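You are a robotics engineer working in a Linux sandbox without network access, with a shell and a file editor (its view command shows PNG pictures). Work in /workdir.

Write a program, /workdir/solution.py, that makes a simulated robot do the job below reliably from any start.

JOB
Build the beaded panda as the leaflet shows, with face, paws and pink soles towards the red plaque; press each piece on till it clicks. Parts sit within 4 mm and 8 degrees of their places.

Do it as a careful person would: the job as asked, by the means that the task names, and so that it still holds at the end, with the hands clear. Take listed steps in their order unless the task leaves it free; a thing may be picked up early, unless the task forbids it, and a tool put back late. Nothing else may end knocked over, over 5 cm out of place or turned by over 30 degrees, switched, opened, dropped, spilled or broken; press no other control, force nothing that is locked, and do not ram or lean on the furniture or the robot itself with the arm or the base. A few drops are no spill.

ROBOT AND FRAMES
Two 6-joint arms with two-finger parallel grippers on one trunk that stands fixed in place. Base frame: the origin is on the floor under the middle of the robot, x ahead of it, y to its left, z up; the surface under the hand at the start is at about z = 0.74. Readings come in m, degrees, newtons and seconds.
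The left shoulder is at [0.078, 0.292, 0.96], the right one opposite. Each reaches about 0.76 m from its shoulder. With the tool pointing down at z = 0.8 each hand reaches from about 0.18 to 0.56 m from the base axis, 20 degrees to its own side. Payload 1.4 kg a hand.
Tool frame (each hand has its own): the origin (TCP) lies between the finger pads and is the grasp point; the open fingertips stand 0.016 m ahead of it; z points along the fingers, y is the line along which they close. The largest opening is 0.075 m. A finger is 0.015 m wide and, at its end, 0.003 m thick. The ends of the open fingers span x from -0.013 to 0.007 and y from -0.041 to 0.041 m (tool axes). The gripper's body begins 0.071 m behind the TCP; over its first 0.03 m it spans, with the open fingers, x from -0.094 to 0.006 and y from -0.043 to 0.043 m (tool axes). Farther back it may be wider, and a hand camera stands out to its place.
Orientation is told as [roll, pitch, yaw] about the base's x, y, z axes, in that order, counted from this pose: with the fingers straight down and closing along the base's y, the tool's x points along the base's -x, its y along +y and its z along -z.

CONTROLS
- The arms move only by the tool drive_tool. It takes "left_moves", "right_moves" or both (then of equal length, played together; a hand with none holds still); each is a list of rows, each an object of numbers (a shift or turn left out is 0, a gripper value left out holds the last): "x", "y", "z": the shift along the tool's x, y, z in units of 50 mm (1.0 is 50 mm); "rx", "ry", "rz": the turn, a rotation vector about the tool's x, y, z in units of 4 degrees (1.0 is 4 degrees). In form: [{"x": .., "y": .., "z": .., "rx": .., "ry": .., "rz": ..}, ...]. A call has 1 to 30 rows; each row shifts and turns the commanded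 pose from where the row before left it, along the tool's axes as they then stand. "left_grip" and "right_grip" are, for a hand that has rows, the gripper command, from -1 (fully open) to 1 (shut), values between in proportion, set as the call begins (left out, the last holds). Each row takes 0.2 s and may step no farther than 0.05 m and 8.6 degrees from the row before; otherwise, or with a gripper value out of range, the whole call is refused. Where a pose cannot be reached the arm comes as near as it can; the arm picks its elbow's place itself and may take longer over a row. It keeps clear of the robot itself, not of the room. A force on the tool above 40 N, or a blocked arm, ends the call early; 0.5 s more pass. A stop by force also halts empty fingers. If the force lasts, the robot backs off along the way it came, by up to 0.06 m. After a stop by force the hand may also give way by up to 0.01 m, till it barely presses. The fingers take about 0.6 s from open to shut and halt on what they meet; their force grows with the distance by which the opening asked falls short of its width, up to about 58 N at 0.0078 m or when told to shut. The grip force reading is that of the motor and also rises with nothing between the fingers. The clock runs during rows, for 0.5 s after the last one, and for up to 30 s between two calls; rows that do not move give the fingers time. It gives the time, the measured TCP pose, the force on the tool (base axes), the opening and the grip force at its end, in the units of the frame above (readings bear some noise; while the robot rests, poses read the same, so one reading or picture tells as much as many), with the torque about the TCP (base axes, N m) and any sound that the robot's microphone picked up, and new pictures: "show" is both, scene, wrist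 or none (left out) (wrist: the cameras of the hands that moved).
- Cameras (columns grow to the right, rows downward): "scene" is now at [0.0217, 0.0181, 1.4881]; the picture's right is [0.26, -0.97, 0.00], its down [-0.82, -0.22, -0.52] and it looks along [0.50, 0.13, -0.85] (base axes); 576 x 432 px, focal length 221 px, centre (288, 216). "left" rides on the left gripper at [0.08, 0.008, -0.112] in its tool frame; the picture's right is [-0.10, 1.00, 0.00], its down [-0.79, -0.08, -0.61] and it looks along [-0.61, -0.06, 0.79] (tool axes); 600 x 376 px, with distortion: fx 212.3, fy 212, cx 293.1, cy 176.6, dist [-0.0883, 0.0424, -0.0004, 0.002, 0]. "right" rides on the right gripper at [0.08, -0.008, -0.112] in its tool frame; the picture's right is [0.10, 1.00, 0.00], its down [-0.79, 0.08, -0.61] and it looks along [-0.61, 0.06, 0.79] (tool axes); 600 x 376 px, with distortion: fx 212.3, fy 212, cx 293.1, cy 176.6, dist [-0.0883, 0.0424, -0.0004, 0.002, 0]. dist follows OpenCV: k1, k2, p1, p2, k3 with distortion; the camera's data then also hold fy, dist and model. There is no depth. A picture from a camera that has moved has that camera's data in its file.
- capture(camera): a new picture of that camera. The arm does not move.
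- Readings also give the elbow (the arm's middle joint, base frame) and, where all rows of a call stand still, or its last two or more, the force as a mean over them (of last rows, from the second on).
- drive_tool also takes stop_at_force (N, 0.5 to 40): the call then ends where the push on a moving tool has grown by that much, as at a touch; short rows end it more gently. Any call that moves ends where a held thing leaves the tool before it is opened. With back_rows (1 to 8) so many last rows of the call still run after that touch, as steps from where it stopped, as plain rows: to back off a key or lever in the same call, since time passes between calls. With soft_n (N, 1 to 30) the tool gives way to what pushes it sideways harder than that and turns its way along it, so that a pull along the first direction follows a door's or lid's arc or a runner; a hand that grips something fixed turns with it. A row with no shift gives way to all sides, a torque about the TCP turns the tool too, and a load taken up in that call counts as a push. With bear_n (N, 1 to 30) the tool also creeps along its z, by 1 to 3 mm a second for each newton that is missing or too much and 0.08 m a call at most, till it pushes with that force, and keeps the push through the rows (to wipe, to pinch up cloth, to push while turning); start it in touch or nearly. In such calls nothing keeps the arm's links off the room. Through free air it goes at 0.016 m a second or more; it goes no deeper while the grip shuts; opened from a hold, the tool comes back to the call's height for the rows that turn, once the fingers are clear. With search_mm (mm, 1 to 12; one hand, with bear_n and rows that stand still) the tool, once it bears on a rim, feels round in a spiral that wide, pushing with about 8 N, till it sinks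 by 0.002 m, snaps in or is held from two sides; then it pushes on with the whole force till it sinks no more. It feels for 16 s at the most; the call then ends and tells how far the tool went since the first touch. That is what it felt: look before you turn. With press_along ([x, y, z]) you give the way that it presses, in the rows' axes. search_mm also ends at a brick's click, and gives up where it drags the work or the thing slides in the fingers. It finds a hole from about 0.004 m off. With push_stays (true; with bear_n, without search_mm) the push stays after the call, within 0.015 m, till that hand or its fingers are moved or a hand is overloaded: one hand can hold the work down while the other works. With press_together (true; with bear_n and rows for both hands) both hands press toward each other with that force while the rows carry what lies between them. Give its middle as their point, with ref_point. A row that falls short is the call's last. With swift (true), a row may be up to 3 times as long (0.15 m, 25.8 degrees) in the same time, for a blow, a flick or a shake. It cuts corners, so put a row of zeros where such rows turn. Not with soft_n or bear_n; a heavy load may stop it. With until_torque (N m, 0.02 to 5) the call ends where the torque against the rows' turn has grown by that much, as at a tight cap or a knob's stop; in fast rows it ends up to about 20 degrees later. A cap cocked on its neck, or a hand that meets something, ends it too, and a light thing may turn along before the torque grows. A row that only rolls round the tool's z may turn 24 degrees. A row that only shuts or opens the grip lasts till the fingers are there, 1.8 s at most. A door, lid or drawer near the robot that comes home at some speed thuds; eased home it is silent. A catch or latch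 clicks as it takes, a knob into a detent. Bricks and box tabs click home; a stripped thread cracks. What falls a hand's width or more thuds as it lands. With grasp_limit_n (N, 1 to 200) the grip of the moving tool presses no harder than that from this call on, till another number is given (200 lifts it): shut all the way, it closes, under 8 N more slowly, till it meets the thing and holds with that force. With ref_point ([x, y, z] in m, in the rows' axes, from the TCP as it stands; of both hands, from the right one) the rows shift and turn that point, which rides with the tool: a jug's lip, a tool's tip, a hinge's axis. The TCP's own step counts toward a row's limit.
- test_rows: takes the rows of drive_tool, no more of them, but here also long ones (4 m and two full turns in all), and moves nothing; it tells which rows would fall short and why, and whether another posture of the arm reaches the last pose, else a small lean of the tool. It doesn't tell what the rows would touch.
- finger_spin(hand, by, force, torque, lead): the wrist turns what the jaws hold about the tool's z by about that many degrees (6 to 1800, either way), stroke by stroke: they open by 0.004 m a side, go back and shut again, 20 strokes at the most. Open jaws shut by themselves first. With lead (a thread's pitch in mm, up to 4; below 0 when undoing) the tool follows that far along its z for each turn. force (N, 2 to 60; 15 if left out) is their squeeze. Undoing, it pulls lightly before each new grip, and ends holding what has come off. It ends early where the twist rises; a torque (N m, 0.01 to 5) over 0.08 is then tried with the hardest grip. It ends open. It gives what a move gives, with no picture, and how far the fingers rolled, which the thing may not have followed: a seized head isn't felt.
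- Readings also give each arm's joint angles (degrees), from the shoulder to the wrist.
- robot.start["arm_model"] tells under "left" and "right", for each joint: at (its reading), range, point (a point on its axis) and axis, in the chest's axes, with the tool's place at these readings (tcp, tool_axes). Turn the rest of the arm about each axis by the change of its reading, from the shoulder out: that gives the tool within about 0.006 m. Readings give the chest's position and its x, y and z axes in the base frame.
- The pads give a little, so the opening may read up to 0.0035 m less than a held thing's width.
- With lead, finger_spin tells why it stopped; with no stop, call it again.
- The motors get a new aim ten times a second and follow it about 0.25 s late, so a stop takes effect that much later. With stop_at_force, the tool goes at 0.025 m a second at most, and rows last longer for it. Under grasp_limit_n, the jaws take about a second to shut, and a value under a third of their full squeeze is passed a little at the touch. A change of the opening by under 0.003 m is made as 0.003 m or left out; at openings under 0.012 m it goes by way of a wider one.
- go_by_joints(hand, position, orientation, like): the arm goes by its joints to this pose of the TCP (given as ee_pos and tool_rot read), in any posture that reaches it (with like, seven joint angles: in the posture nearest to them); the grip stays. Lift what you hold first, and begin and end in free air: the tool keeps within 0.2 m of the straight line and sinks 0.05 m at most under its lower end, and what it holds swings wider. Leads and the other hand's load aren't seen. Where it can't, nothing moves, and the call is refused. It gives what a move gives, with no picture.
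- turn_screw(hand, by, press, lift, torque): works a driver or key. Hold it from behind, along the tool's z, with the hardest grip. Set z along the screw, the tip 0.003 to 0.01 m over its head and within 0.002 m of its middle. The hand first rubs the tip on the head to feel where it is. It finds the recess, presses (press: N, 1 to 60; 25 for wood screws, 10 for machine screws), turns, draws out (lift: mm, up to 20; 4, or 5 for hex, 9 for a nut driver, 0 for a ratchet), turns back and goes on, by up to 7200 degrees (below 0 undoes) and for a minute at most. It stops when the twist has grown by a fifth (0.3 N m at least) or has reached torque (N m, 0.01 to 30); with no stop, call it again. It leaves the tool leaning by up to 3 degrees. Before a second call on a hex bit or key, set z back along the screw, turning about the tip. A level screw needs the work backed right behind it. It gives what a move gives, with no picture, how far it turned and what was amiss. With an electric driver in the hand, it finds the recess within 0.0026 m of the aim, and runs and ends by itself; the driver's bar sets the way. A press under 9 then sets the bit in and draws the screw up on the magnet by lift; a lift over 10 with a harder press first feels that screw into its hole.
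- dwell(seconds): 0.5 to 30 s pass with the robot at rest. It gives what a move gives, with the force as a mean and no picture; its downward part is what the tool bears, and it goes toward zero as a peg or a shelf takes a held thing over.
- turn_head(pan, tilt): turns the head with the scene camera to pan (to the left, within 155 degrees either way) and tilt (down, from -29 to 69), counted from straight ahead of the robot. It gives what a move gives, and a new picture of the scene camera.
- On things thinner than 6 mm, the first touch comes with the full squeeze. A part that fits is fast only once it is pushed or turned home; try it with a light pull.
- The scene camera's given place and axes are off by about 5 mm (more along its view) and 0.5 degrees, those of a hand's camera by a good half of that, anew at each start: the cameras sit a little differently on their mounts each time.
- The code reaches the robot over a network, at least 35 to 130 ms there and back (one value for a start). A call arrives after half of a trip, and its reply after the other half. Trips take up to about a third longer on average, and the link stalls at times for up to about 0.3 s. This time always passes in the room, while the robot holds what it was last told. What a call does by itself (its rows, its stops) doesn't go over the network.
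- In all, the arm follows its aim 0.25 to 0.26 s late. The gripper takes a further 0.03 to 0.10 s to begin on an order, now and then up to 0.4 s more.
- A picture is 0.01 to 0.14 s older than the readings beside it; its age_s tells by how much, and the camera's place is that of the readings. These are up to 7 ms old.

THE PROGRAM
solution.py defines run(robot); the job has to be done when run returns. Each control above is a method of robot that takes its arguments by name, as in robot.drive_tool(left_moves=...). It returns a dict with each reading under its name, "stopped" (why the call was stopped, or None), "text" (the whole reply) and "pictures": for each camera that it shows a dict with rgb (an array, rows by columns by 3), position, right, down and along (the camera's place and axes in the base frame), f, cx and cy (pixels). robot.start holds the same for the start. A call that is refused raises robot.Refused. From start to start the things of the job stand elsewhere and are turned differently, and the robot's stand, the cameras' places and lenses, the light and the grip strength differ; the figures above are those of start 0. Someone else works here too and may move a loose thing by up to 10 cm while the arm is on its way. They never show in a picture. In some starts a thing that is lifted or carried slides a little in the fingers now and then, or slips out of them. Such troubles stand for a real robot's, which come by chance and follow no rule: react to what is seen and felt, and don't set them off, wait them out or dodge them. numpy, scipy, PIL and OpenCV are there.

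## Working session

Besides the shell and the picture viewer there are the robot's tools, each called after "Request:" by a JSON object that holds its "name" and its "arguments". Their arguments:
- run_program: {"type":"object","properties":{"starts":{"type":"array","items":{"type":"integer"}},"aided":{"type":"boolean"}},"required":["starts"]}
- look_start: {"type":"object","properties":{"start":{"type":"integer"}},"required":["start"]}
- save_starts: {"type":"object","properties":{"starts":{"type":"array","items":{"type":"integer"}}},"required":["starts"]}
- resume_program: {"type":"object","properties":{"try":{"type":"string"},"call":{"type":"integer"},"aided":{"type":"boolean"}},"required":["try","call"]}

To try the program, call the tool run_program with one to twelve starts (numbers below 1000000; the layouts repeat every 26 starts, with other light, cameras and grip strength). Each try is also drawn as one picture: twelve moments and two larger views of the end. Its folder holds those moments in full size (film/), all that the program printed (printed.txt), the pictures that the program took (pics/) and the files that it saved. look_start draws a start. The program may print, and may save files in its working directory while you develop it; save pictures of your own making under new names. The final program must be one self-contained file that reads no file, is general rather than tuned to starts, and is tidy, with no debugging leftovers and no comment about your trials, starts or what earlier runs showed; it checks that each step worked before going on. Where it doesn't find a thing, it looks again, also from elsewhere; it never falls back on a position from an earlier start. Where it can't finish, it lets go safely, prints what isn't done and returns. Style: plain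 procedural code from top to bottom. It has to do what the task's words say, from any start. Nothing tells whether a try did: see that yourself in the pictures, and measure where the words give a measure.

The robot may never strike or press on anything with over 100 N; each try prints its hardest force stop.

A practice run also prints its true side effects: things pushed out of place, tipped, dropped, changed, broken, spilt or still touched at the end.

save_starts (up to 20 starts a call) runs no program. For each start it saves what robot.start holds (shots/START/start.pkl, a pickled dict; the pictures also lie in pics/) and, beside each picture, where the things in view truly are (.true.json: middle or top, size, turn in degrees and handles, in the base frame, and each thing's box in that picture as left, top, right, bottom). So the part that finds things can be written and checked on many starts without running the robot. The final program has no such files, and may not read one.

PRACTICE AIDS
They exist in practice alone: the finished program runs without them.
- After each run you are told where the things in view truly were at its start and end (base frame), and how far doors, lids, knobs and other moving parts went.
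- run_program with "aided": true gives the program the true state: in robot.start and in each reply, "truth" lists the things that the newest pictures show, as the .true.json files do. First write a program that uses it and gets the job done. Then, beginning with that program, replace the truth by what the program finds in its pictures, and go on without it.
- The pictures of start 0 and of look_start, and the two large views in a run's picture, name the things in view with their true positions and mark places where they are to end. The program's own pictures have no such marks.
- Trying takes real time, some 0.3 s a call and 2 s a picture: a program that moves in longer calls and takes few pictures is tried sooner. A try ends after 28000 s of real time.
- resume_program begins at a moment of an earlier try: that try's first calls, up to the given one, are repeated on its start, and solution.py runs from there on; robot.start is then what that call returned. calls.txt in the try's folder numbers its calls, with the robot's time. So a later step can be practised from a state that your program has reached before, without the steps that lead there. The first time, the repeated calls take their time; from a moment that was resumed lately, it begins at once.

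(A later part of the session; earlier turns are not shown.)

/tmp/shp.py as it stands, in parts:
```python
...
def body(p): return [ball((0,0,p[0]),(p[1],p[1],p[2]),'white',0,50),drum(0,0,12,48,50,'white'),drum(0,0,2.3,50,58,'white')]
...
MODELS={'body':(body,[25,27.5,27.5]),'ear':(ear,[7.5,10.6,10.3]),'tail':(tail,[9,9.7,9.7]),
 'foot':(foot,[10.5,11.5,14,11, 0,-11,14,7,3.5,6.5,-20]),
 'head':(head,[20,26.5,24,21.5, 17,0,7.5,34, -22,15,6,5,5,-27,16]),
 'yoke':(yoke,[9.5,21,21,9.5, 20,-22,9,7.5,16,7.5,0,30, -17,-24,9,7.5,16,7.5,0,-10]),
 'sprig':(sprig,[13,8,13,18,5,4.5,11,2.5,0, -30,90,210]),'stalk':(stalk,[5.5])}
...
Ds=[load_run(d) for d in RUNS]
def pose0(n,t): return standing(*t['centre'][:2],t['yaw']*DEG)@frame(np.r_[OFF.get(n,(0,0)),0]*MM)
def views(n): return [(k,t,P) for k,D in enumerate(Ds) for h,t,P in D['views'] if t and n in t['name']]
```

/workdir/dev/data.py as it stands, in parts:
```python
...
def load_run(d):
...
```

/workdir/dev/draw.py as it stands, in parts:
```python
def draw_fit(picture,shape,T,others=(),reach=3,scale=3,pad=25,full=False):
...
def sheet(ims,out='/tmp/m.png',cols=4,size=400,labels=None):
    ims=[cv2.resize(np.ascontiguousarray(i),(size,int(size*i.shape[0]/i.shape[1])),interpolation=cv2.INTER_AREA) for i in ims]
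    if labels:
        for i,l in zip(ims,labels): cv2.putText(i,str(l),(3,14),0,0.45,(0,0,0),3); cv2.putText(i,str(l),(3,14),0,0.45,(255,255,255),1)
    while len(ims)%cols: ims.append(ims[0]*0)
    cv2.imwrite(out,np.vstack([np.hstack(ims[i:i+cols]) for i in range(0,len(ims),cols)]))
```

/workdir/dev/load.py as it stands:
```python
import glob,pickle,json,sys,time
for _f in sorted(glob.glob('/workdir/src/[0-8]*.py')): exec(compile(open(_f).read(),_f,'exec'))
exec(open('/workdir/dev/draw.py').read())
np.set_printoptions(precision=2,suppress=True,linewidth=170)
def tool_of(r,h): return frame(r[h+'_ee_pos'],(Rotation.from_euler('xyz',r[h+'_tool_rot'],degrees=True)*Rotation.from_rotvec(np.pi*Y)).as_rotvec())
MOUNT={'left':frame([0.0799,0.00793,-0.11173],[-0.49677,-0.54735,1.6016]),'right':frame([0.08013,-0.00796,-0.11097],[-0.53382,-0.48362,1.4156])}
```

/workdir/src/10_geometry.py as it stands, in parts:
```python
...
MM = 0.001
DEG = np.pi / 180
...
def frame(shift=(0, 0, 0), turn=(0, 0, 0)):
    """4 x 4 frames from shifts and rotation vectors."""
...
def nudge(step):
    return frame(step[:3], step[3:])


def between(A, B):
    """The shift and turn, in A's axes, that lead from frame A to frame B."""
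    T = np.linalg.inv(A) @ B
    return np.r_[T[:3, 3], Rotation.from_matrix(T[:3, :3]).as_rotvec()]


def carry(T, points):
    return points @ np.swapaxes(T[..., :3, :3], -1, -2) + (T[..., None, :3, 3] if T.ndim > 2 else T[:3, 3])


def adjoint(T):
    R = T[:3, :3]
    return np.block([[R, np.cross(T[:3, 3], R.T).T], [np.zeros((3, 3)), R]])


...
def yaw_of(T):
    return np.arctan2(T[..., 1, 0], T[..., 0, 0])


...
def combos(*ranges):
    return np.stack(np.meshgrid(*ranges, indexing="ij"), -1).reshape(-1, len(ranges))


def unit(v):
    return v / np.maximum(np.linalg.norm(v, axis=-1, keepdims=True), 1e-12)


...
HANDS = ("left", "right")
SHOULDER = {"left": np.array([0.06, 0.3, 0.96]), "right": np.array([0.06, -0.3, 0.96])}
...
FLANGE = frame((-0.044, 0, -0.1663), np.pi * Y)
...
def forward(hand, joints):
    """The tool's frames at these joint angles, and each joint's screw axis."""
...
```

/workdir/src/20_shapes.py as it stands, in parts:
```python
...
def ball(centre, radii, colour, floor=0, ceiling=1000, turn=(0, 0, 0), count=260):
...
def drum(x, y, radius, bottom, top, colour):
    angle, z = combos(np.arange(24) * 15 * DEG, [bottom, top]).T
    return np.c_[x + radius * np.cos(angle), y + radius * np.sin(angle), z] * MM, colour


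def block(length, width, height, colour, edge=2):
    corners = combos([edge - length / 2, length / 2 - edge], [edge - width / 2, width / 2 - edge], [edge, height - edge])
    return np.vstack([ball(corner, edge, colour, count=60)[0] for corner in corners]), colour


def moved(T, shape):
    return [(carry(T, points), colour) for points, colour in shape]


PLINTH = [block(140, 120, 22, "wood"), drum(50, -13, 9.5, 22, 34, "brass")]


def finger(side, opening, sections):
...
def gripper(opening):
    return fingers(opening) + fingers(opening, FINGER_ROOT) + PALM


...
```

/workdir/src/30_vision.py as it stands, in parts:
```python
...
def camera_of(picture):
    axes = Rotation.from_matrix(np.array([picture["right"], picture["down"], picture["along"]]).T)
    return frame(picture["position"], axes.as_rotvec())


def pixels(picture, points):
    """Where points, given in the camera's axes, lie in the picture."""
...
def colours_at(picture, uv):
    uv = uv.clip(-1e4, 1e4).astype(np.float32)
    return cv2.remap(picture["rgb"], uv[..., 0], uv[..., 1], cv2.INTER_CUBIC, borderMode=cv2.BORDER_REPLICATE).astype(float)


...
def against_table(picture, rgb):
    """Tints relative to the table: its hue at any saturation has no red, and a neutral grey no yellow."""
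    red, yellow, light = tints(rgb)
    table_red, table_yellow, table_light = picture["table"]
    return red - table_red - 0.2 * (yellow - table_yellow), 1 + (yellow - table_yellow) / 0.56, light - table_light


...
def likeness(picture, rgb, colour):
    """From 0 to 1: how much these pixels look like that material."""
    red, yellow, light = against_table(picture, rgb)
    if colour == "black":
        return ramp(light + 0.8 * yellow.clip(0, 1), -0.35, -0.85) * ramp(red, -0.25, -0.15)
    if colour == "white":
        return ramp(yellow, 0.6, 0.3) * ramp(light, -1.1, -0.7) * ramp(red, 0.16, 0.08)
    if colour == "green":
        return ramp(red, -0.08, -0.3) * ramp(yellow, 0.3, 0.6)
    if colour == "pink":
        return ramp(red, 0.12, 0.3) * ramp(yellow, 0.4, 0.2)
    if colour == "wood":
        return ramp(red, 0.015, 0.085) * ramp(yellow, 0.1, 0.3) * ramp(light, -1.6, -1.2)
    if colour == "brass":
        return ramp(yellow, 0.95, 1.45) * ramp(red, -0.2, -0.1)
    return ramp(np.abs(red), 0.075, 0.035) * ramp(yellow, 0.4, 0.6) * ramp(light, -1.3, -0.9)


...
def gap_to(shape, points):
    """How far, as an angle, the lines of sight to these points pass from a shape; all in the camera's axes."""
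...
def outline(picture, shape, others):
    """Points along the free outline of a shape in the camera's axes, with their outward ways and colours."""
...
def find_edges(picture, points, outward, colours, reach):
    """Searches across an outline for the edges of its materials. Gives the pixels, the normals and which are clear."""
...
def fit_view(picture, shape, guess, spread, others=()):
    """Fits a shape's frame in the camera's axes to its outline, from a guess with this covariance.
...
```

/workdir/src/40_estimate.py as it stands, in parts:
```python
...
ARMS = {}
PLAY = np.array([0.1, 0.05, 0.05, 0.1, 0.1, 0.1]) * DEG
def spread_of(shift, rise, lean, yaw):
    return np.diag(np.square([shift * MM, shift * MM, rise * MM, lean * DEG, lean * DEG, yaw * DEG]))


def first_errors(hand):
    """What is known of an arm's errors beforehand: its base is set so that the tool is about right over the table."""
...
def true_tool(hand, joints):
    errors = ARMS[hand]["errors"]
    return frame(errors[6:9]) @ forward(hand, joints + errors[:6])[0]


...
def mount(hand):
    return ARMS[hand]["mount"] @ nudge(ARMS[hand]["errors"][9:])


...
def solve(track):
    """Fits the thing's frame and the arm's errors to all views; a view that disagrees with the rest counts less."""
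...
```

```bash
cd /workdir; cat > /tmp/a.py <<'E'
exec(open('/tmp/shp.py').read())
B=pickle.load(open('runs/019_start19/B.pkl','rb')); D=Ds[0]; ARMS.update(D['arms']); h='left'
t=views('body')[0][1]; sh=body(MODELS['body'][1])
for name,P in B:
    P['camera']=true_tool(h,P['joints'])@mount(h); P['hiding']=moved(np.linalg.inv(mount(h)),gripper(P['opening']))
    M=np.linalg.inv(P['camera'])@pose0('body',t)
    v=fit_view(P,sh,M,spread_of(7,7,0.5,1),P['hiding']); v=fit_view(P,sh,v['frame'],spread_of(2,2,0.5,1),P['hiding'])
    c=np.array([0,0,t['size'][2]/2]); a=unit(carry(M,c)); b=unit(carry(v['frame'],c))
    w=P['camera'][:3,:3]@np.cross(b,a); q=P['joints']; Rz=frame(turn=-q[0]*Z)[:3,:3]
    print('%10s'%name,'m%.2f'%v['match'],'q',np.round(q/DEG,1),'pitch %4.0f'%(q[1:4].sum()/DEG),'turn',Rz@w/DEG,P.get('F',''),P.get('M',''))
E
python3 /tmp/a.py
```

```text
     start m0.99 q [ -3.4  67.6 -58.4 -19.4  -0.6  -7.8] pitch  -10 turn [-0.62 -3.29  0.29] [2.4, 1.2, -0.2] [-0.01, -0.02, -0.06]
     still m0.98 q [ -3.4  67.6 -57.7 -19.4  -0.6  -7.8] pitch  -10 turn [-0.23  1.34 -0.34] [1.8, -0.3, 0.9] [-0.01, 0.02, 0.03]
     dwell m0.91 q [ -3.4  67.5 -57.5 -19.5  -0.6  -7.9] pitch  -10 turn [-0.22  1.32 -0.33] [1.8, 1.1, 1.0] [0.0, 0.02, 0.0]
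   j4- out m0.99 q [ -3.4  66.9 -56.6 -26.2  -0.4  -7.8] pitch  -16 turn [-0.14  1.59 -0.35]  
  j4- back m0.93 q [ -3.4  67.  -56.7 -20.3  -0.6  -7.7] pitch  -10 turn [-0.02  1.47 -0.27]  
   j4+ out m0.94 q [ -3.3  68.4 -59.6 -12.9  -0.8  -7.5] pitch   -4 turn [ 0.1   1.33 -0.17]  
  j4+ back m0.95 q [ -3.5  67.  -56.4 -20.4  -0.5  -7.7] pitch  -10 turn [ 0.41  1.57 -0.08]  
   j3+ out m0.94 q [ -3.4  63.6 -48.1 -24.4  -0.5  -7.7] pitch   -9 turn [-0.05  1.19 -0.25]  
  j3+ back m1.00 q [ -3.4  68.  -59.2 -19.1  -0.5  -7.7] pitch  -10 turn [-0.14 -0.57  0.04]  
   j2- out m1.00 q [ -3.4  62.9 -57.8 -19.8  -0.4  -7.7] pitch  -15 turn [ 0.2   1.33 -0.12]  
  j2- back m0.99 q [ -3.4  66.8 -57.1 -20.   -0.5  -7.7] pitch  -10 turn [ 0.3   1.46 -0.11]  
  j4-- out m0.00 q [ -3.4  67.2 -56.9 -45.5  -0.7  -7.8] pitch  -35 turn [0. 0. 0.]  
 j4-- back m1.00 q [ -3.2  66.9 -56.  -20.8  -0.6  -7.9] pitch  -10 turn [-0.11  1.54 -0.34]  
  j4++ out m0.97 q [ -3.4  66.8 -56.5  -6.5  -0.5  -7.7] pitch    4 turn [0.23 0.88 0.01]  
 j4++ back m0.95 q [ -3.2  66.  -54.7 -21.2  -0.7  -7.8] pitch  -10 turn [ 0.05  1.48 -0.25]  
   j5+ out m0.94 q [ -3.2  67.2 -56.8 -20.1   9.5  -7.8] pitch  -10 turn [-0.2   1.65 -0.49]  
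  j5+ back m0.91 q [ -3.4  66.9 -56.4 -20.4  -0.4  -7.7] pitch  -10 turn [0.51 1.32 0.  ]  
   j5- out m0.97 q [ -3.3  67.5 -57.7 -19.6 -10.4  -7.7] pitch  -10 turn [ 0.26  1.67 -0.08]  
  j5- back m0.99 q [ -3.3  66.4 -55.7 -20.9  -0.7  -7.8] pitch  -10 turn [ 0.11  1.47 -0.21]  
   j1+ out m0.94 q [  1.6  67.9 -58.8 -19.2  -0.6  -7.7] pitch  -10 turn [ 0.12  1.33 -0.54]  
  j1+ back m0.89 q [ -3.3  66.7 -55.8 -20.9  -0.7  -7.8] pitch  -10 turn [ 0.28  1.66 -0.18]  
   j1- out m0.94 q [ -8.4  67.7 -58.  -19.6  -0.5  -7.9] pitch  -10 turn [0.05 1.57 0.18]  
  j1- back m0.99 q [ -3.2  66.3 -55.2 -21.1  -0.4  -8. ] pitch  -10 turn [ 0.14  1.21 -0.16]  
```

```bash
cd /workdir; cat > /tmp/fitshape.py <<'E'
exec(open('/tmp/shp.py').read())
from scipy.optimize import least_squares
n=sys.argv[1]; f,p0=MODELS[n]; p0=np.array(p0,float); p=p0.copy()
V=views(n); T=[np.linalg.inv(P['camera'])@pose0(n,t) for k,t,P in V]; G=list(T)
size=np.array(V[0][1]['size'])*1e3
def unproject(P,uv): return np.c_[cv2.undistortPoints(uv[:,None].astype(float),np.array([[P['f'],0,P['cx']],[0,P['fy'],P['cy']],[0,0,1]]),np.array(P['dist']))[:,0],np.ones(len(uv))]
for it in range(6):
    sh=f(p); E=[]; ms=[]
    for i,(k,t,P) in enumerate(V):
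        R=G[i][:3,:3]; ray=R.T@unit(G[i][:3,3]); S=spread_of(0,0,0.3,0.7); S[:3,:3]=(5e-3)**2*(np.eye(3)-np.outer(ray,ray))+1e-3**2*np.eye(3)
        v=fit_view(P,sh,G[i],S,P['hiding']); T[i]=v['frame']; ms.append(v['match'])
        pts,out,col=outline(P,moved(T[i],sh),P['hiding']); e,nr,ok=find_edges(P,pts,out,col,6 if it<3 else 4); ok&=col!='wood'
        E.append((unproject(P,e[ok]),out[ok][:,:2]) if ok.sum()>10 else None)
    def res(p):
        sh=f(p); r=[]
        for i,e in enumerate(E):
            if e is None: continue
            g=gap_to([s for s in moved(T[i],sh) if s[1]!='wood'],e[0])*212
            g=g-e[1]@np.linalg.lstsq(e[1],g,rcond=None)[0]
            r.append(g)
        a=np.vstack([q for q,c in sh])*1e3; ext=np.r_[np.ptp(a[:,0]),np.ptp(a[:,1]),a[:,2].max()]
        return np.r_[np.concatenate(r),(p-p0)/np.where(np.abs(p0)>=30,20,5)*1.0,(ext[2]-(size[2]-(0.4 if n in('ear','tail','foot','sprig') else 0)))*(10 if n!='stalk' else 0)]
    r=least_squares(res,p,loss='soft_l1',f_scale=0.8,diff_step=None,jac=lambda p:np.stack([(res(p+d)-res(p-d))/0.2 for d in np.eye(len(p))*0.1],1),max_nfev=6); p=r.x
    a=np.vstack([q for q,c in f(p)])*1e3
    if it in(0,5): print(n,it,'match %.2f'%np.mean(ms),'rms %.2f'%np.sqrt(np.mean(r.fun**2)),p.round(1).tolist(),a.min(0),a.max(0))
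pickle.dump((p,T),open(f'/tmp/shape_{n}.pkl','wb'))
sheet([draw_fit(P,f(p),T[i],P['hiding'],scale=5,pad=8) for i,(k,t,P) in enumerate(V)][:14],f'/tmp/fit_{n}.png',cols=7,size=230)
E
(for n in body ear tail foot; do python3 /tmp/fitshape.py $n; done) & (for n in yoke head sprig stalk; do python3 /tmp/fitshape.py $n; done); wait
python3 -c "
import cv2,numpy as np
cv2.imwrite('/tmp/m.png',np.vstack([cv2.imread(f'/tmp/fit_{n}.png') for n in ('yoke','head','sprig')]))"
```

```text
body 0 match 0.90 rms 0.99 [30.3, 27.0, 27.0] [-26.82 -26.91   3.34] [26.93 26.76 58.  ]
body 5 match 0.89 rms 1.02 [32.2, 26.5, 26.4] [-26.35 -26.44   5.9 ] [26.46 26.29 58.  ]
ear 0 match 0.96 rms 0.93 [6.7, 10.7, 10.9] [-10.64 -10.67   0.  ] [10.68 10.61 17.52]
ear 5 match 0.96 rms 0.81 [6.7, 10.7, 10.8] [-10.65 -10.69   0.  ] [10.7  10.63 17.51]
tail 0 match 0.95 rms 0.83 [9.8, 9.6, 8.9] [-9.56 -9.59  0.9 ] [ 9.6   9.54 18.61]
tail 5 match 0.97 rms 0.81 [9.7, 9.6, 9.0] [-9.52 -9.56  0.74] [ 9.56  9.5  18.6 ]
yoke 0 match 0.39 rms 1.77 [7.0, 23.6, 20.3, 13.5, 19.3, -23.5, 9.3, 9.3, 13.9, 9.5, -2.4, 18.8, -18.4, -20.4, 9.8, 8.9, 17.2, 10.1, -1.4, -6.1] [-27.32 -37.54   0.  ] [29.13 20.2  27.  ]
yoke 5 match 0.89 rms 1.38 [6.7, 24.9, 20.7, 11.7, 18.7, -20.4, 9.1, 9.0, 17.5, 11.1, -3.8, 0.3, -19.7, -20.4, 8.6, 8.9, 17.3, 11.1, -7.0, -1.3] [-28.56 -37.79   0.  ] [27.67 20.55 27.  ]
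foot 0 match 0.90 rms 1.13 [9.5, 11.5, 14.2, 12.2, 0.4, -9.9, 11.2, 7.3, 4.5, 5.5, -21.1] [-11.4  -14.48   0.  ] [11.45 14.11 21.61]
foot 5 match 0.93 rms 1.16 [9.3, 11.5, 14.2, 12.4, 0.2, -9.6, 11.9, 7.2, 4.7, 5.5, -21.5] [-11.39 -14.41   0.  ] [11.44 14.08 21.62]
head 0 match 0.81 rms 1.54 [21.3, 27.0, 23.9, 21.3, 16.5, -0.0, 8.0, 24.9, -27.2, 13.7, 15.7, 0.3, 2.8, -33.8, 18.6] [-26.85 -36.43   0.15] [26.97 23.7  50.  ]
head 5 match 0.73 rms 1.32 [21.7, 26.9, 24.1, 20.9, 16.6, 0.2, 8.2, 31.1, -27.1, 16.4, 10.8, 0.6, 1.7, -33.9, 12.8] [-26.76 -36.52   0.84] [26.87 23.88 50.  ]
sprig 0 match 0.84 rms 0.83 [11.0, 8.2, 14.7, 18.6, 4.0, 4.8, 10.4, 2.1, -7.2, -30.5, 89.6, 210.3] [-16.11 -25.26   0.  ] [28.94 25.32 25.63]
sprig 5 match 0.88 rms 0.81 [10.7, 8.2, 15.0, 19.0, 3.7, 4.8, 10.2, 2.4, -7.4, -30.7, 89.6, 210.1] [-16.27 -25.38   0.  ] [29.14 25.53 25.6 ]
stalk 0 match 0.95 rms 0.65 [5.3] [-25.   -24.99   0.02] [ 24.98  24.99 124.  ]
stalk 5 match 0.94 rms 0.62 [5.3] [-25.   -24.99   0.02] [ 24.98  24.99 124.  ]
```

View /tmp/m.png

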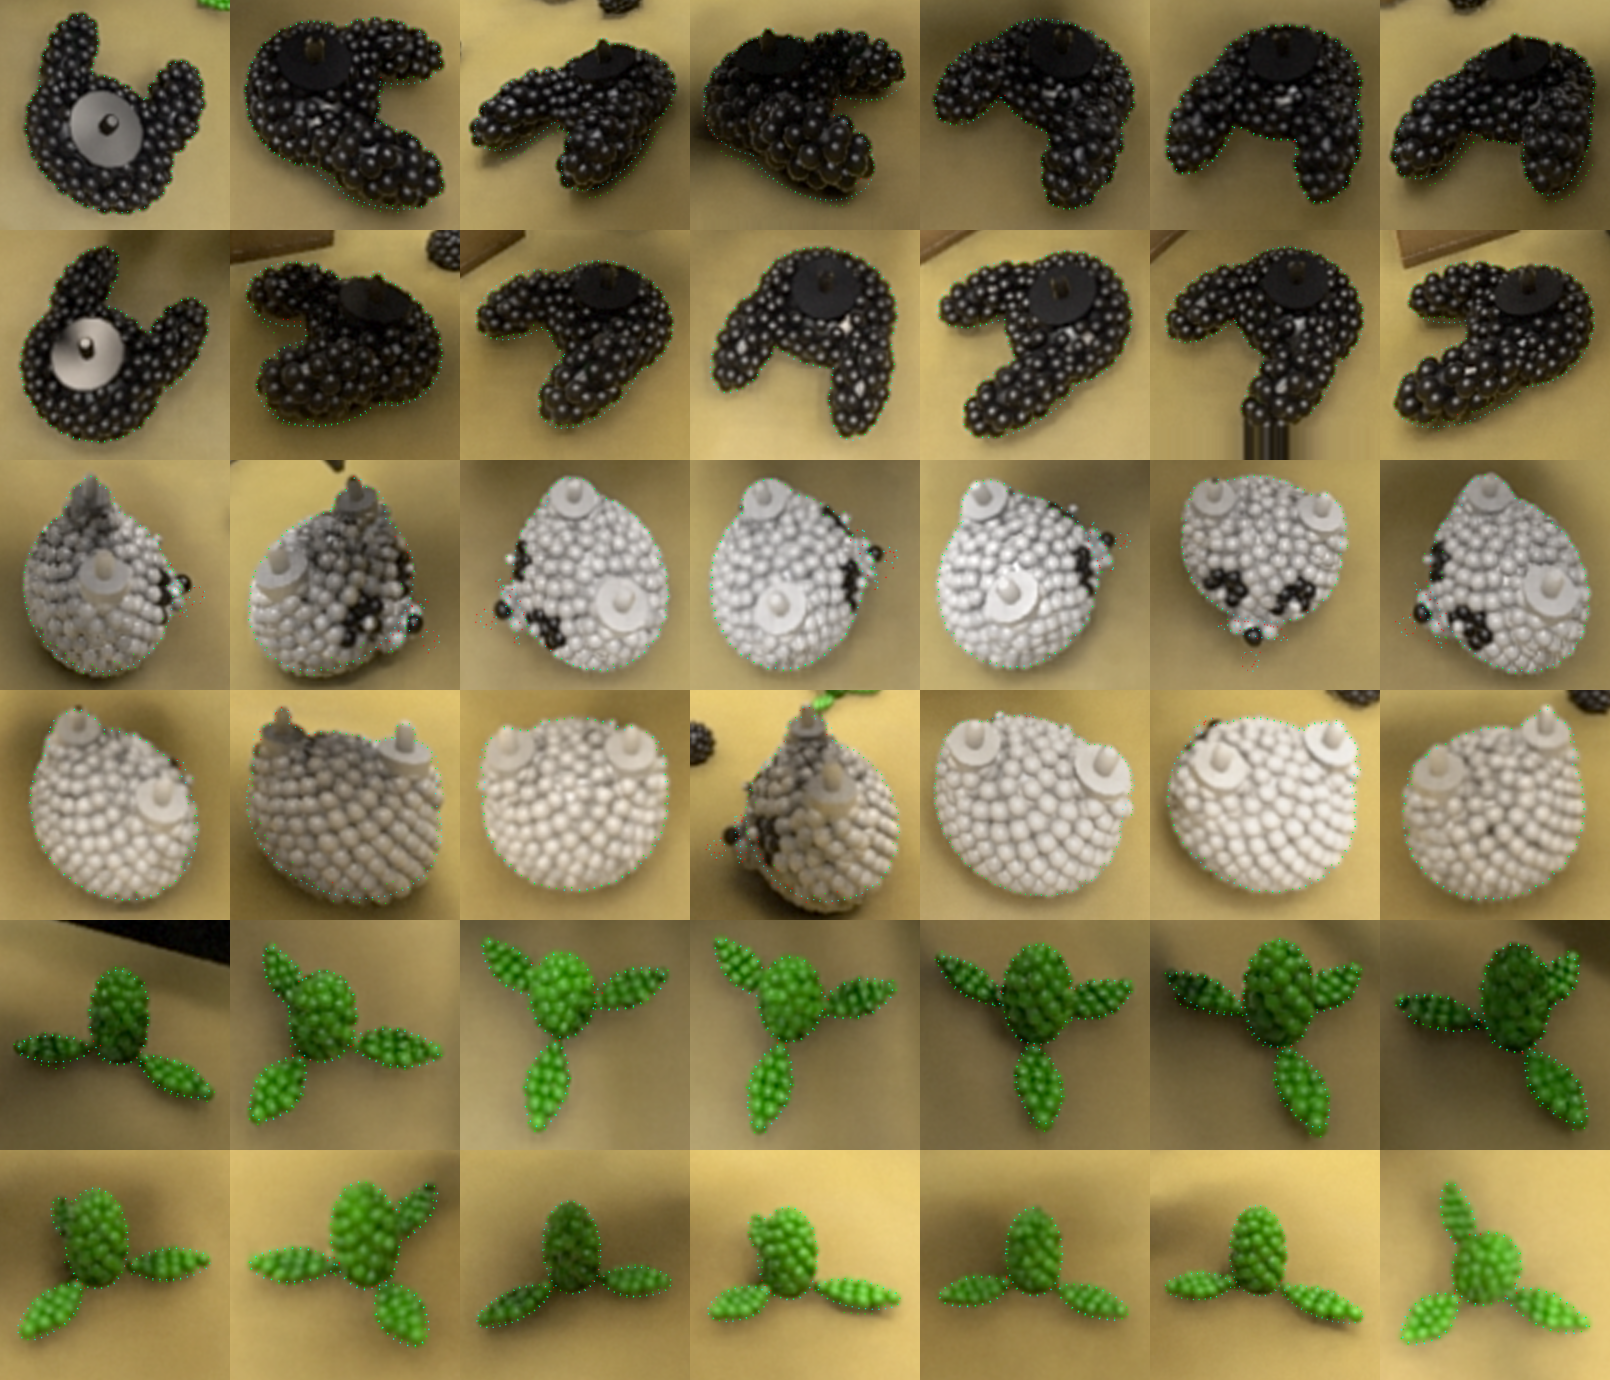

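```bash
cd /workdir; cat > /tmp/bundle.py <<'E'
exec(open('/tmp/shp.py').read())
_like=likeness
def likeness(P,rgb,c): return np.maximum(_like(P,rgb,'black'),_like(P,rgb,'pink')) if c=='soled' else _like(P,rgb,c)
def foot(p): return [ball((0,0,p[0]),p[1:4],'soled')]
def head(p): return [ball((0,0,p[0]),p[1:4],'white',0)]+[drum(s*17,0,p[4],p[5],42,'white') for s in(1,-1)]+[drum(s*17,0,2.3,42,50,'white') for s in(1,-1)]+[ball((0,p[6],p[7]),p[8:11],'white')]
def yoke(p): return [ball((0,0,p[0]),p[1:4],'black',0,19),drum(0,0,11,17,19,'black'),drum(0,0,2.3,19,27,'black')]+[ball((s*p[4],p[5],p[6]),p[7:10],'black',turn=(p[10],0,s*p[11])) for s in (1,-1)]
def sprig(p): return [ball((0,0,p[0]),(p[1],p[1],p[2]),'green')]+[(carry(frame(turn=a*DEG*Z),ball((0,-p[3],p[4]),(p[5],p[6],p[7]),'green',turn=(p[8],0,0))[0]),'green') for a in (-30,90,210)]
MODELS.update(body=(body,[25,27,27]),ear=(ear,[7,10.7,10.7]),tail=(tail,[9,9.6,9.5]),foot=(foot,[10,11.5,14.3,11.6]),
  head=(head,[21,26.9,24,21.2,7.8,33,-21.5,16,6,5,4.5]),yoke=(yoke,[9,24,20.7,10.5,19,-20.5,9.5,8.9,17.3,9,0,0]),sprig=(sprig,[11,8.2,14.7,19,4,4.8,10.2,2.4,-7]),stalk=(stalk,[5.3]),plinth=(lambda p:PLINTH,[0]))
OFF={'yoke':(0,8.5),'head':(0,2.3),'sprig':(-6.5,0)}
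PAR={n:np.array(m[1],float) for n,m in MODELS.items()}
def kind(t): return [n for n in ('plinth','body','ear','tail','foot','head','yoke','sprig','stalk') if n in t['name']][0]
def loads(h,q):
    T,S=forward(h,q); pts=[]
    W=T@np.linalg.inv(FLANGE); 
    el=SHOULDER[h]+np.array([np.cos(q[0]),np.sin(q[0]),0])*(0.02+0.264*np.sin(q[1]))+0.264*np.cos(q[1])*Z
    ms=[(1.0,el,2),(0.8,W[:3,3]+0.074*W[:3,2],3),(1.0,carry(T,np.array([-0.03,0,-0.1])),6)]
    tau=np.zeros(6)
    for m,p,n in ms: tau[:n]+=(S.T@np.r_[-m*9.81*Z,np.cross(p,-m*9.81*Z)])[:n]
    return tau
OBS=[]; OBJ={}
for k,D in enumerate(Ds):
    for i,(h,t,P) in enumerate(D['views']):
        if t is None or (P['joints'][2]<-57.9*DEG and P['joints'][2]>-58.1*DEG and abs(P['joints'][3]/DEG+18.5)<2): continue
        key=(k,t['name'],tuple(t['centre'])); OBJ.setdefault(key,dict(t=t,n=kind(t),d=np.zeros(3)))
        OBS.append(dict(k=k,h=h,key=key,P=P,tau=loads(h,P['joints'])))
AK=[(k,h) for k in range(len(Ds)) for h in HANDS]; ERR={a:np.r_[Ds[a[0]]['arms'][a[1]]['errors'],np.zeros(6)] for a in AK}
def cam(o,e): return frame(e[6:9])@forward(o['h'],o['P']['joints']+e[:6]+e[15:]*o['tau'])[0]@Ds[o['k']]['mount'][o['h']]@nudge(e[9:15])
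def opose(ob,d): return pose0(ob['n'],ob['t'])@frame((d[0],d[1],0),d[2]*Z)
def unproject(P,uv): return np.c_[cv2.undistortPoints(uv[:,None].astype(float),np.array([[P['f'],0,P['cx']],[0,P['fy'],P['cy']],[0,0,1]]),np.array(P['dist']))[:,0],np.ones(len(uv))]
FLEX=float(sys.argv[1]) if len(sys.argv)>1 else 1
from scipy.optimize import least_squares
for it in range(5):
    SH={n:MODELS[n][0](PAR[n]) for n in PAR}
    for o in OBS:
        ob=OBJ[o['key']]; M=np.linalg.inv(cam(o,ERR[o['k'],o['h']]))@opose(ob,ob['d']); s=4 if it==0 else 1
        o['v']=fit_view(o['P'],SH[ob['n']],M,spread_of(s,s,0.3,1),o['P']['hiding'])
    keys=list(OBJ); N=21*len(AK)+3*len(keys)
    for gn in range(3):
        Hs=np.zeros((N,N)); g=np.zeros(N)
        for a,key in enumerate(AK):
            S=np.zeros((21,21)); S[:15,:15]=first_errors(key[1])['spread']; at=np.linalg.inv(adjoint(Ds[key[0]]['mount'][key[1]])); S[9:15,9:15]=at@spread_of(0.4,0.5,0.3,0.3)@at.T
            S[15:,15:]=np.diag(np.square([1e-6,.3*DEG*FLEX,.3*DEG*FLEX,1*DEG*FLEX,1*DEG*FLEX,1*DEG*FLEX])+1e-14); W=np.linalg.inv(S); i=slice(21*a,21*a+21)
            e0=np.zeros(21); e0[9:15]=Ds[key[0]]['arms'][key[1]]['errors'][9:]
            Hs[i,i]+=W; g[i]-=W@(ERR[key]-e0)
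        for b,key in enumerate(keys):
            i=slice(21*len(AK)+3*b,21*len(AK)+3*b+3); s=0.3 if OBJ[key]['n'] in('plinth','body','stalk') else 0.6; W=np.diag(1/np.square([s*MM,s*MM,0.3*DEG])); Hs[i,i]+=W; g[i]-=W@OBJ[key]['d']
        for o in OBS:
            v=o['v']; ob=OBJ[o['key']]; e=ERR[o['k'],o['h']]
            if v['match']<0.5: o['s']=np.nan; continue
            fn=lambda x: between(v['frame'],np.linalg.inv(cam(o,e+x[:21]))@opose(ob,ob['d']+x[21:]))
            b0=fn(np.zeros(24)); J=np.stack([(fn(x)-b0)/1e-6 for x in np.eye(24)*1e-6],1)
            sc=(J[:,:6]*PLAY**2)@J[:,:6].T+spread_of(.15,.15,.03,.03); Wh=np.linalg.inv(np.linalg.cholesky(np.eye(6)+v['rows']@sc@v['rows'].T))
            A=Wh@v['rows']@J; r=Wh@(v['values']-v['rows']@b0); o['s']=r@r; w=1/(1+r@r/25)
            idx=np.r_[21*AK.index((o['k'],o['h']))+np.arange(21),21*len(AK)+3*keys.index(o['key'])+np.arange(3)]
            Hs[np.ix_(idx,idx)]+=w*A.T@A; g[idx]+=w*A.T@r
        x=np.linalg.solve(Hs,g)
        for a,key in enumerate(AK): ERR[key]=ERR[key]+x[21*a:21*a+21]
        for b,key in enumerate(keys): OBJ[key]['d']=OBJ[key]['d']+x[21*len(AK)+3*b:][:3]
    print(it,{n:round(np.nanmean([o['s'] for o in OBS if OBJ[o['key']]['n']==n]),1) for n in PAR})
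    if it in (1,2,3):
      for n in PAR:
        if n=='plinth': continue
        f=MODELS[n][0]; E=[]; p0=np.array(MODELS[n][1],float)
        for o in OBS:
            ob=OBJ[o['key']]
            if ob['n']!=n or not o['s']<40: continue
            P=o['P']; pts,out,col=outline(P,moved(o['v']['frame'],SH[n]),P['hiding']); e,nr,ok=find_edges(P,pts,out,col,3); ok&=col!='wood'
            E.append((np.linalg.inv(cam(o,ERR[o['k'],o['h']]))@opose(ob,ob['d']),unproject(P,e[ok]),out[ok][:,:2]))
        def res(p):
            sh=[s for s in f(p) if s[1]!='wood']; r=[]
            for T,rays,out in E:
                g=gap_to(moved(T,sh),rays)*212; u=np.linalg.solve(out.T@out+np.eye(2)*4,out.T@g); r+=[g-out@u,2*u]
            return np.r_[np.concatenate(r),(p-p0)/np.where((np.abs(p0)>=30)|(np.abs(p0)<1)|(p0==-7),10,1.0)]
        PAR[n]=least_squares(res,PAR[n],loss='soft_l1',f_scale=0.8,jac=lambda p:np.stack([(res(p+d)-res(p-d))/0.2 for d in np.eye(len(p))*0.1],1),max_nfev=4).x
C=np.sqrt(np.diag(np.linalg.inv(Hs)))
for a,key in enumerate(AK): print(key,ERR[key][:6]/DEG,ERR[key][6:9]*1e3,'flex',ERR[key][16:]/DEG,'+-',C[21*a+16:21*a+21]/DEG)
for n in PAR: print(n,PAR[n].round(1).tolist(),'off',np.mean([ob['d'] for ob in OBJ.values() if ob['n']==n],0)*[1e3,1e3,57.3])
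print(np.array([o['tau'] for o in OBS[::25]]))
for o in OBS: o['camera']=cam(o,ERR[o['k'],o['h']]); o['pose']=opose(OBJ[o['key']],OBJ[o['key']]['d']); o['n']=OBJ[o['key']]['n']
if FLEX: pickle.dump((OBS,PAR,{n:MODELS[n][0](PAR[n]) for n in PAR}),open('/tmp/bundle.pkl','wb'))
E
export OMP_NUM_THREADS=1 OPENBLAS_NUM_THREADS=1; python3 /tmp/bundle.py 0 > /tmp/b0.txt 2>&1 & python3 /tmp/bundle.py 1; wait; head -9 /tmp/b0.txt
```

```text
0 {'body': np.float64(3.2), 'ear': np.float64(1.2), 'tail': np.float64(1.8), 'foot': np.float64(1.2), 'head': np.float64(4.6), 'yoke': np.float64(4.5), 'sprig': np.float64(1.8), 'stalk': np.float64(1.7), 'plinth': np.float64(3.6)}
1 {'body': np.float64(2.3), 'ear': np.float64(1.1), 'tail': np.float64(1.3), 'foot': np.float64(1.2), 'head': np.float64(2.1), 'yoke': np.float64(3.0), 'sprig': np.float64(1.5), 'stalk': np.float64(1.4), 'plinth': np.float64(2.5)}
2 {'body': np.float64(1.7), 'ear': np.float64(1.0), 'tail': np.float64(1.4), 'foot': np.float64(1.1), 'head': np.float64(2.1), 'yoke': np.float64(1.7), 'sprig': np.float64(1.3), 'stalk': np.float64(1.4), 'plinth': np.float64(2.5)}
3 {'body': np.float64(1.6), 'ear': np.float64(1.0), 'tail': np.float64(1.4), 'foot': np.float64(1.0), 'head': np.float64(2.0), 'yoke': np.float64(1.8), 'sprig': np.float64(1.3), 'stalk': np.float64(1.4), 'plinth': np.float64(2.5)}
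4 {'body': np.float64(1.6), 'ear': np.float64(1.0), 'tail': np.float64(1.4), 'foot': np.float64(1.0), 'head': np.float64(2.1), 'yoke': np.float64(1.9), 'sprig': np.float64(1.3), 'stalk': np.float64(1.4), 'plinth': np.float64(2.5)}
(0, 'left') [ 0.21 -1.63  0.81 -2.73 -1.25  0.18] [-10.62   2.54  -0.6 ] flex [ 0.13 -0.15  0.56  0.24  0.07] +- [0.03 0.08 0.15 0.32 1.  ]
(0, 'right') [ 0.39 -0.61  0.12  0.36 -1.65 -0.83] [ 1.77  1.46 -0.58] flex [ 0.06 -0.06  0.78  0.09 -0.02] +- [0.04 0.14 0.32 0.55 1.  ]
(1, 'left') [-0.39 -0.59  0.06  2.01  1.64  1.32] [ 6.72 -1.39 -1.37] flex [ 0.07 -0.12  0.52 -0.19 -0.04] +- [0.03 0.11 0.2  0.43 1.  ]
(1, 'right') [ 0.55 -0.76  0.33  2.61 -0.53  1.02] [14.58 -1.34  0.46] flex [ 0.07  0.06  0.23  0.49 -0.  ] +- [0.03 0.13 0.26 0.43 1.  ]
body [23.8, 27.5, 27.8] off [-0.07  0.01 -0.  ]
ear [7.2, 10.7, 10.5] off [-0.17 -0.1  -0.  ]
tail [8.9, 9.5, 9.1] off [-0.1   0.18 -0.  ]
foot [9.4, 11.3, 14.2, 12.4] off [-0.35  0.02 -0.  ]
head [20.5, 26.9, 23.7, 22.0, 7.4, 10.9, -25.6, 14.7, 8.1, 1.9, 1.0] off [0.15 0.36 0.01]
yoke [7.0, 24.9, 20.6, 11.6, 19.1, -20.5, 9.2, 8.7, 17.3, 11.3, -8.0, 0.3] off [-0.31  0.1  -0.26]
sprig [11.6, 8.1, 14.9, 19.0, 4.5, 4.7, 10.3, 2.6, -7.6] off [ 0.16  0.29 -0.04]
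stalk [5.3] off [0.17 0.06 0.02]
plinth [0.0] off [-0.06  0.11 -0.01]
[[ 0.    7.01  4.09  0.32  0.3   0.  ]
 [ 0.   10.52  4.28 -0.15 -0.06  0.01]
 [ 0.   10.84  4.4   0.02  0.07 -0.01]
 [ 0.    6.96  3.77 -0.1   0.03 -0.  ]
 [ 0.   12.09  5.24  0.82 -0.12 -0.  ]
 [ 0.    8.9   4.11  0.06  0.24  0.01]]
0 {'body': np.float64(4.3), 'ear': np.float64(1.5), 'tail': np.float64(1.9), 'foot': np.float64(1.2), 'head': np.float64(4.4), 'yoke': np.float64(5.0), 'sprig': np.float64(2.3), 'stalk': np.float64(2.6), 'plinth': np.float64(5.2)}
1 {'body': np.float64(2.6), 'ear': np.float64(1.3), 'tail': np.float64(1.3), 'foot': np.float64(1.1), 'head': np.float64(3.1), 'yoke': np.float64(3.1), 'sprig': np.float64(2.0), 'stalk': np.float64(2.1), 'plinth': np.float64(3.4)}
2 {'body': np.float64(2.2), 'ear': np.float64(1.2), 'tail': np.float64(1.3), 'foot': np.float64(1.0), 'head': np.float64(2.6), 'yoke': np.float64(2.1), 'sprig': np.float64(1.6), 'stalk': np.float64(2.1), 'plinth': np.float64(3.3)}
3 {'body': np.float64(2.2), 'ear': np.float64(1.2), 'tail': np.float64(1.3), 'foot': np.float64(1.0), 'head': np.float64(2.4), 'yoke': np.float64(2.0), 'sprig': np.float64(1.4), 'stalk': np.float64(2.1), 'plinth': np.float64(3.3)}
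4 {'body': np.float64(2.2), 'ear': np.float64(1.2), 'tail': np.float64(1.3), 'foot': np.float64(1.1), 'head': np.float64(2.4), 'yoke': np.float64(2.1), 'sprig': np.float64(1.4), 'stalk': np.float64(2.1), 'plinth': np.float64(3.3)}
(0, 'left') [ 0.23  0.43 -0.02 -3.23 -1.22  0.2 ] [-11.3    2.44   4.65] flex [ 0.  0.  0. -0.  0.] +- [0. 0. 0. 0. 0.]
(0, 'right') [ 0.62  0.48  0.22 -0.2  -1.69 -1.02] [ 2.93 -0.19  4.6 ] flex [ 0.  0.  0. -0. -0.] +- [0. 0. 0. 0. 0.]
(1, 'left') [-0.36  0.69 -0.45  1.51  1.71  1.4 ] [ 5.89 -1.45  2.87] flex [ 0.  0.  0. -0. -0.] +- [0. 0. 0. 0. 0.]
(1, 'right') [ 0.61  0.29  0.27  2.62 -0.54  0.96] [14.14 -2.06  1.75] flex [ 0.  0.  0.  0. -0.] +- [0. 0. 0. 0. 0.]
```

```bash
cd /workdir; cat > /tmp/a.py <<'E'
exec(open('/workdir/dev/data.py').read())
OBS,PAR,SH=pickle.load(open('/tmp/bundle.pkl','rb'))
ims=[]
for n,col,c,r in (('foot','pink',(0,0,9.4),(11.3,14.2,12.4)),('head','black',(0,0,20.5),(26.9,23.7,22))):
    az,el=np.meshgrid(np.linspace(-90,90,361)*DEG,np.linspace(90,-40,261)*DEG)
    u=np.stack([np.sin(az)*np.cos(el),-np.cos(az)*np.cos(el),np.sin(el)],-1); pts=(u*(np.array(r)-0.5)+c)*MM; nrm=unit(u/np.array(r))
    acc=0;ws=1e-6;rgb=0
    for o in OBS:
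        if o['n']!=n: continue
        M=o['v']['frame']@frame(turn=Z*(yaw_of(o['pose'])-yaw_of(o['camera']@o['v']['frame']))); p=carry(M,pts); w=(np.sum(-unit(p)*(nrm@M[:3,:3].T),-1)-0.35).clip(0)
        cc=colours_at(o['P'],pixels(o['P'],p)); acc=acc+w*likeness(o['P'],cc,col); ws=ws+w; rgb=rgb+w[...,None]*cc
    L=acc/ws; ims+=[np.repeat((L*255).astype(np.uint8)[...,None],3,2),(rgb/ws[...,None]).astype(np.uint8)[...,::-1]]
    for side in ((0,) if n=='foot' else (1,-1)):
        w=(L>0.4)*np.cos(el)*(az*side>=0)*((np.abs(az)>12*DEG)|(n=='foot')); m=(pts*w[...,None]).sum((0,1))/w.sum(); print(n,side,m*1e3,np.sqrt((np.sum((pts-m)**2,-1)*w).sum()/w.sum()*2)*1e3, np.sqrt((((pts-m)**2)*w[...,None]).sum((0,1))/w.sum())*2e3)
sheet(ims,cols=2,size=500)
# nose by voting
g=combos(np.arange(-4,4.1,.5),np.arange(-32,-22,.5),np.arange(10,24,.5))*MM; s=0
for o in OBS:
    if o['n']!='head': continue
    M=o['v']['frame']@frame(turn=Z*(yaw_of(o['pose'])-yaw_of(o['camera']@o['v']['frame']))); P=o['P']
    L=ndimage.gaussian_filter(likeness(P,P['rgb'].astype(float),'black'),1.5); uv=pixels(P,carry(M,g)); s=s+ndimage.map_coordinates(L,uv.T[::-1],order=1)
print('nose',g[s.argmax()]*1e3,s.max())
E
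python3 /tmp/a.py
```

```text
foot 0 [ -0.01 -11.07  12.04] 8.773876284819918 [9.11 3.47 7.67]
head 1 [ 12.83 -18.2   25.86] 9.84588707941189 [8.87 7.63 7.55]
head -1 [-10.92 -19.51  25.11] 9.05709670746266 [7.67 4.9  9.01]
nose [  0.5 -28.5  16. ] 6.612133947447247
```

View /tmp/m.png

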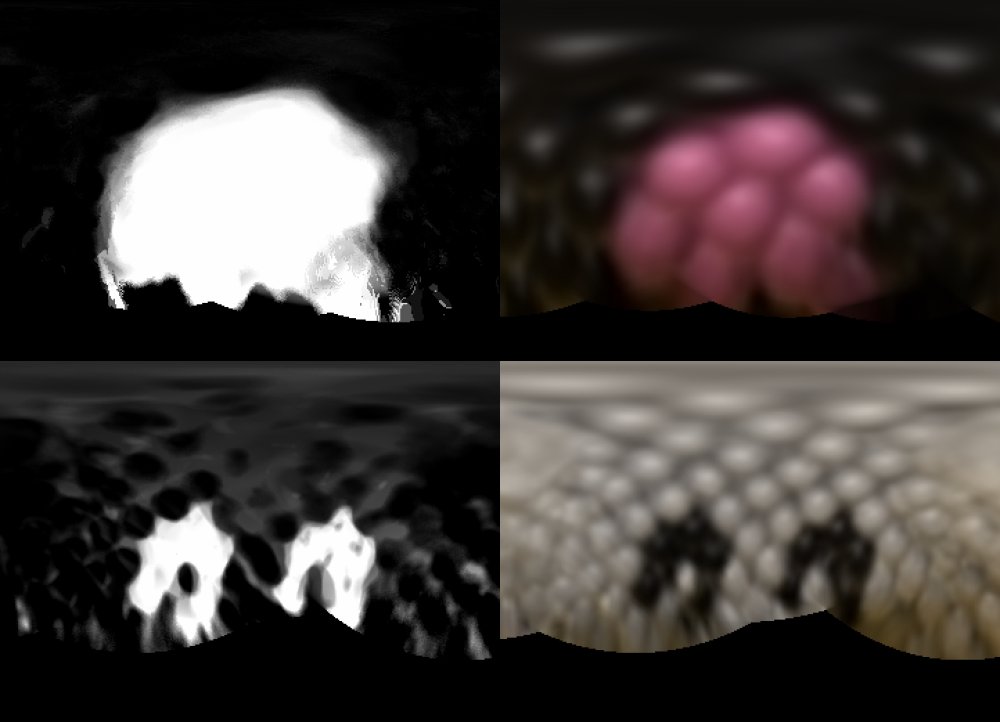

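```bash
cd /workdir; python3 - <<'E'
p='src/20_shapes.py'; s=open(p).read()
s=s.replace('''PLINTH = [block(140, 120, 22, "wood"), drum(50, -13, 9.5, 22, 34, "brass")]

''','''def patch(centre, radii, azimuth, elevation, size):
    """Points of a round patch on an ellipsoid, and their normals; the angles are counted from the front."""
    ways = unit(ball((0, 0, 0), 1, "", -1, count=1500)[0])
    ways = ways[ways @ carry(frame(turn=azimuth * DEG * Z) @ frame(turn=-elevation * DEG * X), -Y) > np.cos(size * DEG)]
    return (centre + ways * radii) * MM, unit(ways / radii)


def seat(x, radius, bottom, top, colour):
    return [drum(x, 0, radius, bottom, top, colour), drum(x, 0, 2.3, top, top + 8, colour)]


PLINTH = [block(140, 120, 22, "wood"), drum(50, -13, 9.5, 22, 34, "brass")]
HOLDER = [block(50, 50, 30, "wood", 1)]
LEAF = [ball((0, -19, 4.5), (4.7, 10.3, 2.6), "green", turn=(-8, 0, 0), count=120)]
SHAPES = {
    "plinth": PLINTH,
    "body": [ball((0, 0, 24.5), (27.4, 27.4, 27.5), "white", 0, 50)] + seat(0, 12, 48, 50, "white"),
    "foot": [ball((0, 0, 9.4), (11.3, 14.2, 12.4), "soled")],
    "tail": [ball((0, 0, 9), (9.55, 9.55, 9.2), "white")],
    "yoke": [ball((0, 0, 7.5), (24.9, 20.6, 11.3), "black", 0, 19)] + seat(0, 11, 17, 19, "black")
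            + [ball((side * 19.1, -20.5, 9.3), (8.7, 17.3, 10.8), "black", turn=(-8, 0, 0)) for side in (1, -1)],
    "head": [ball((0, 0, 20.7), (26.9, 23.7, 21.8), "white"), ball((0, -22.5, 14.5), (6, 4.5, 4), "white", count=60)]
            + seat(17, 7.6, 26, 42, "white") + seat(-17, 7.6, 26, 42, "white"),
    "ear": [ball((0, 0, 7.1), (10.7, 10.7, 10.6), "black")],
    "stalk": [drum(0, 0, 5.3, 0, 116, "green"), drum(0, 0, 2.3, 116, 124, "green")],
    "sprig": [ball((0, 0, 11.4), (8.1, 8.1, 14.7), "green")]
             + [piece for angle in (-30, 90, 210) for piece in moved(frame(turn=angle * DEG * Z), LEAF)],
}
# Patches of another colour tell where a part's front is.
SPOTS = {"foot": [(*patch((0, 0, 9.4), (10.8, 13.7, 11.9), -2, 14, 44), "pink")],
         "head": [(*patch((0, 0, 20.7), (26.4, 23.2, 21.3), side * 27.5, 17, 15), "black") for side in (1, -1)]}

''')
open(p,'w').write(s)
p='src/30_vision.py'; s=open(p).read()
s=s.replace('''    red, yellow, light = against_table(picture, rgb)
    if colour == "black":''','''    if colour == "soled":
        return np.maximum(likeness(picture, rgb, "black"), likeness(picture, rgb, "pink"))
    red, yellow, light = against_table(picture, rgb)
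    if colour == "black":''')
open(p,'w').write(s)
E
cat > /tmp/a.py <<'E'
exec(open('/workdir/dev/data.py').read())
ims=[]
g=np.stack(np.meshgrid(np.arange(0.85,0.1,-0.002),np.arange(0.7,-0.6,-0.002),[0.75],indexing='ij'),-1)[:,:,0]
for d in ('018_start19','018_start22'):
    for P,tr in load_run(d)['scene'][:2]:
        ims.append(colours_at(P,pixels(P,carry(np.linalg.inv(camera_of(P)),g))).clip(0,255).astype(np.uint8)[...,::-1])
sheet(ims,cols=2,size=800)
E
python3 /tmp/a.py
```

```text
(no output)
```

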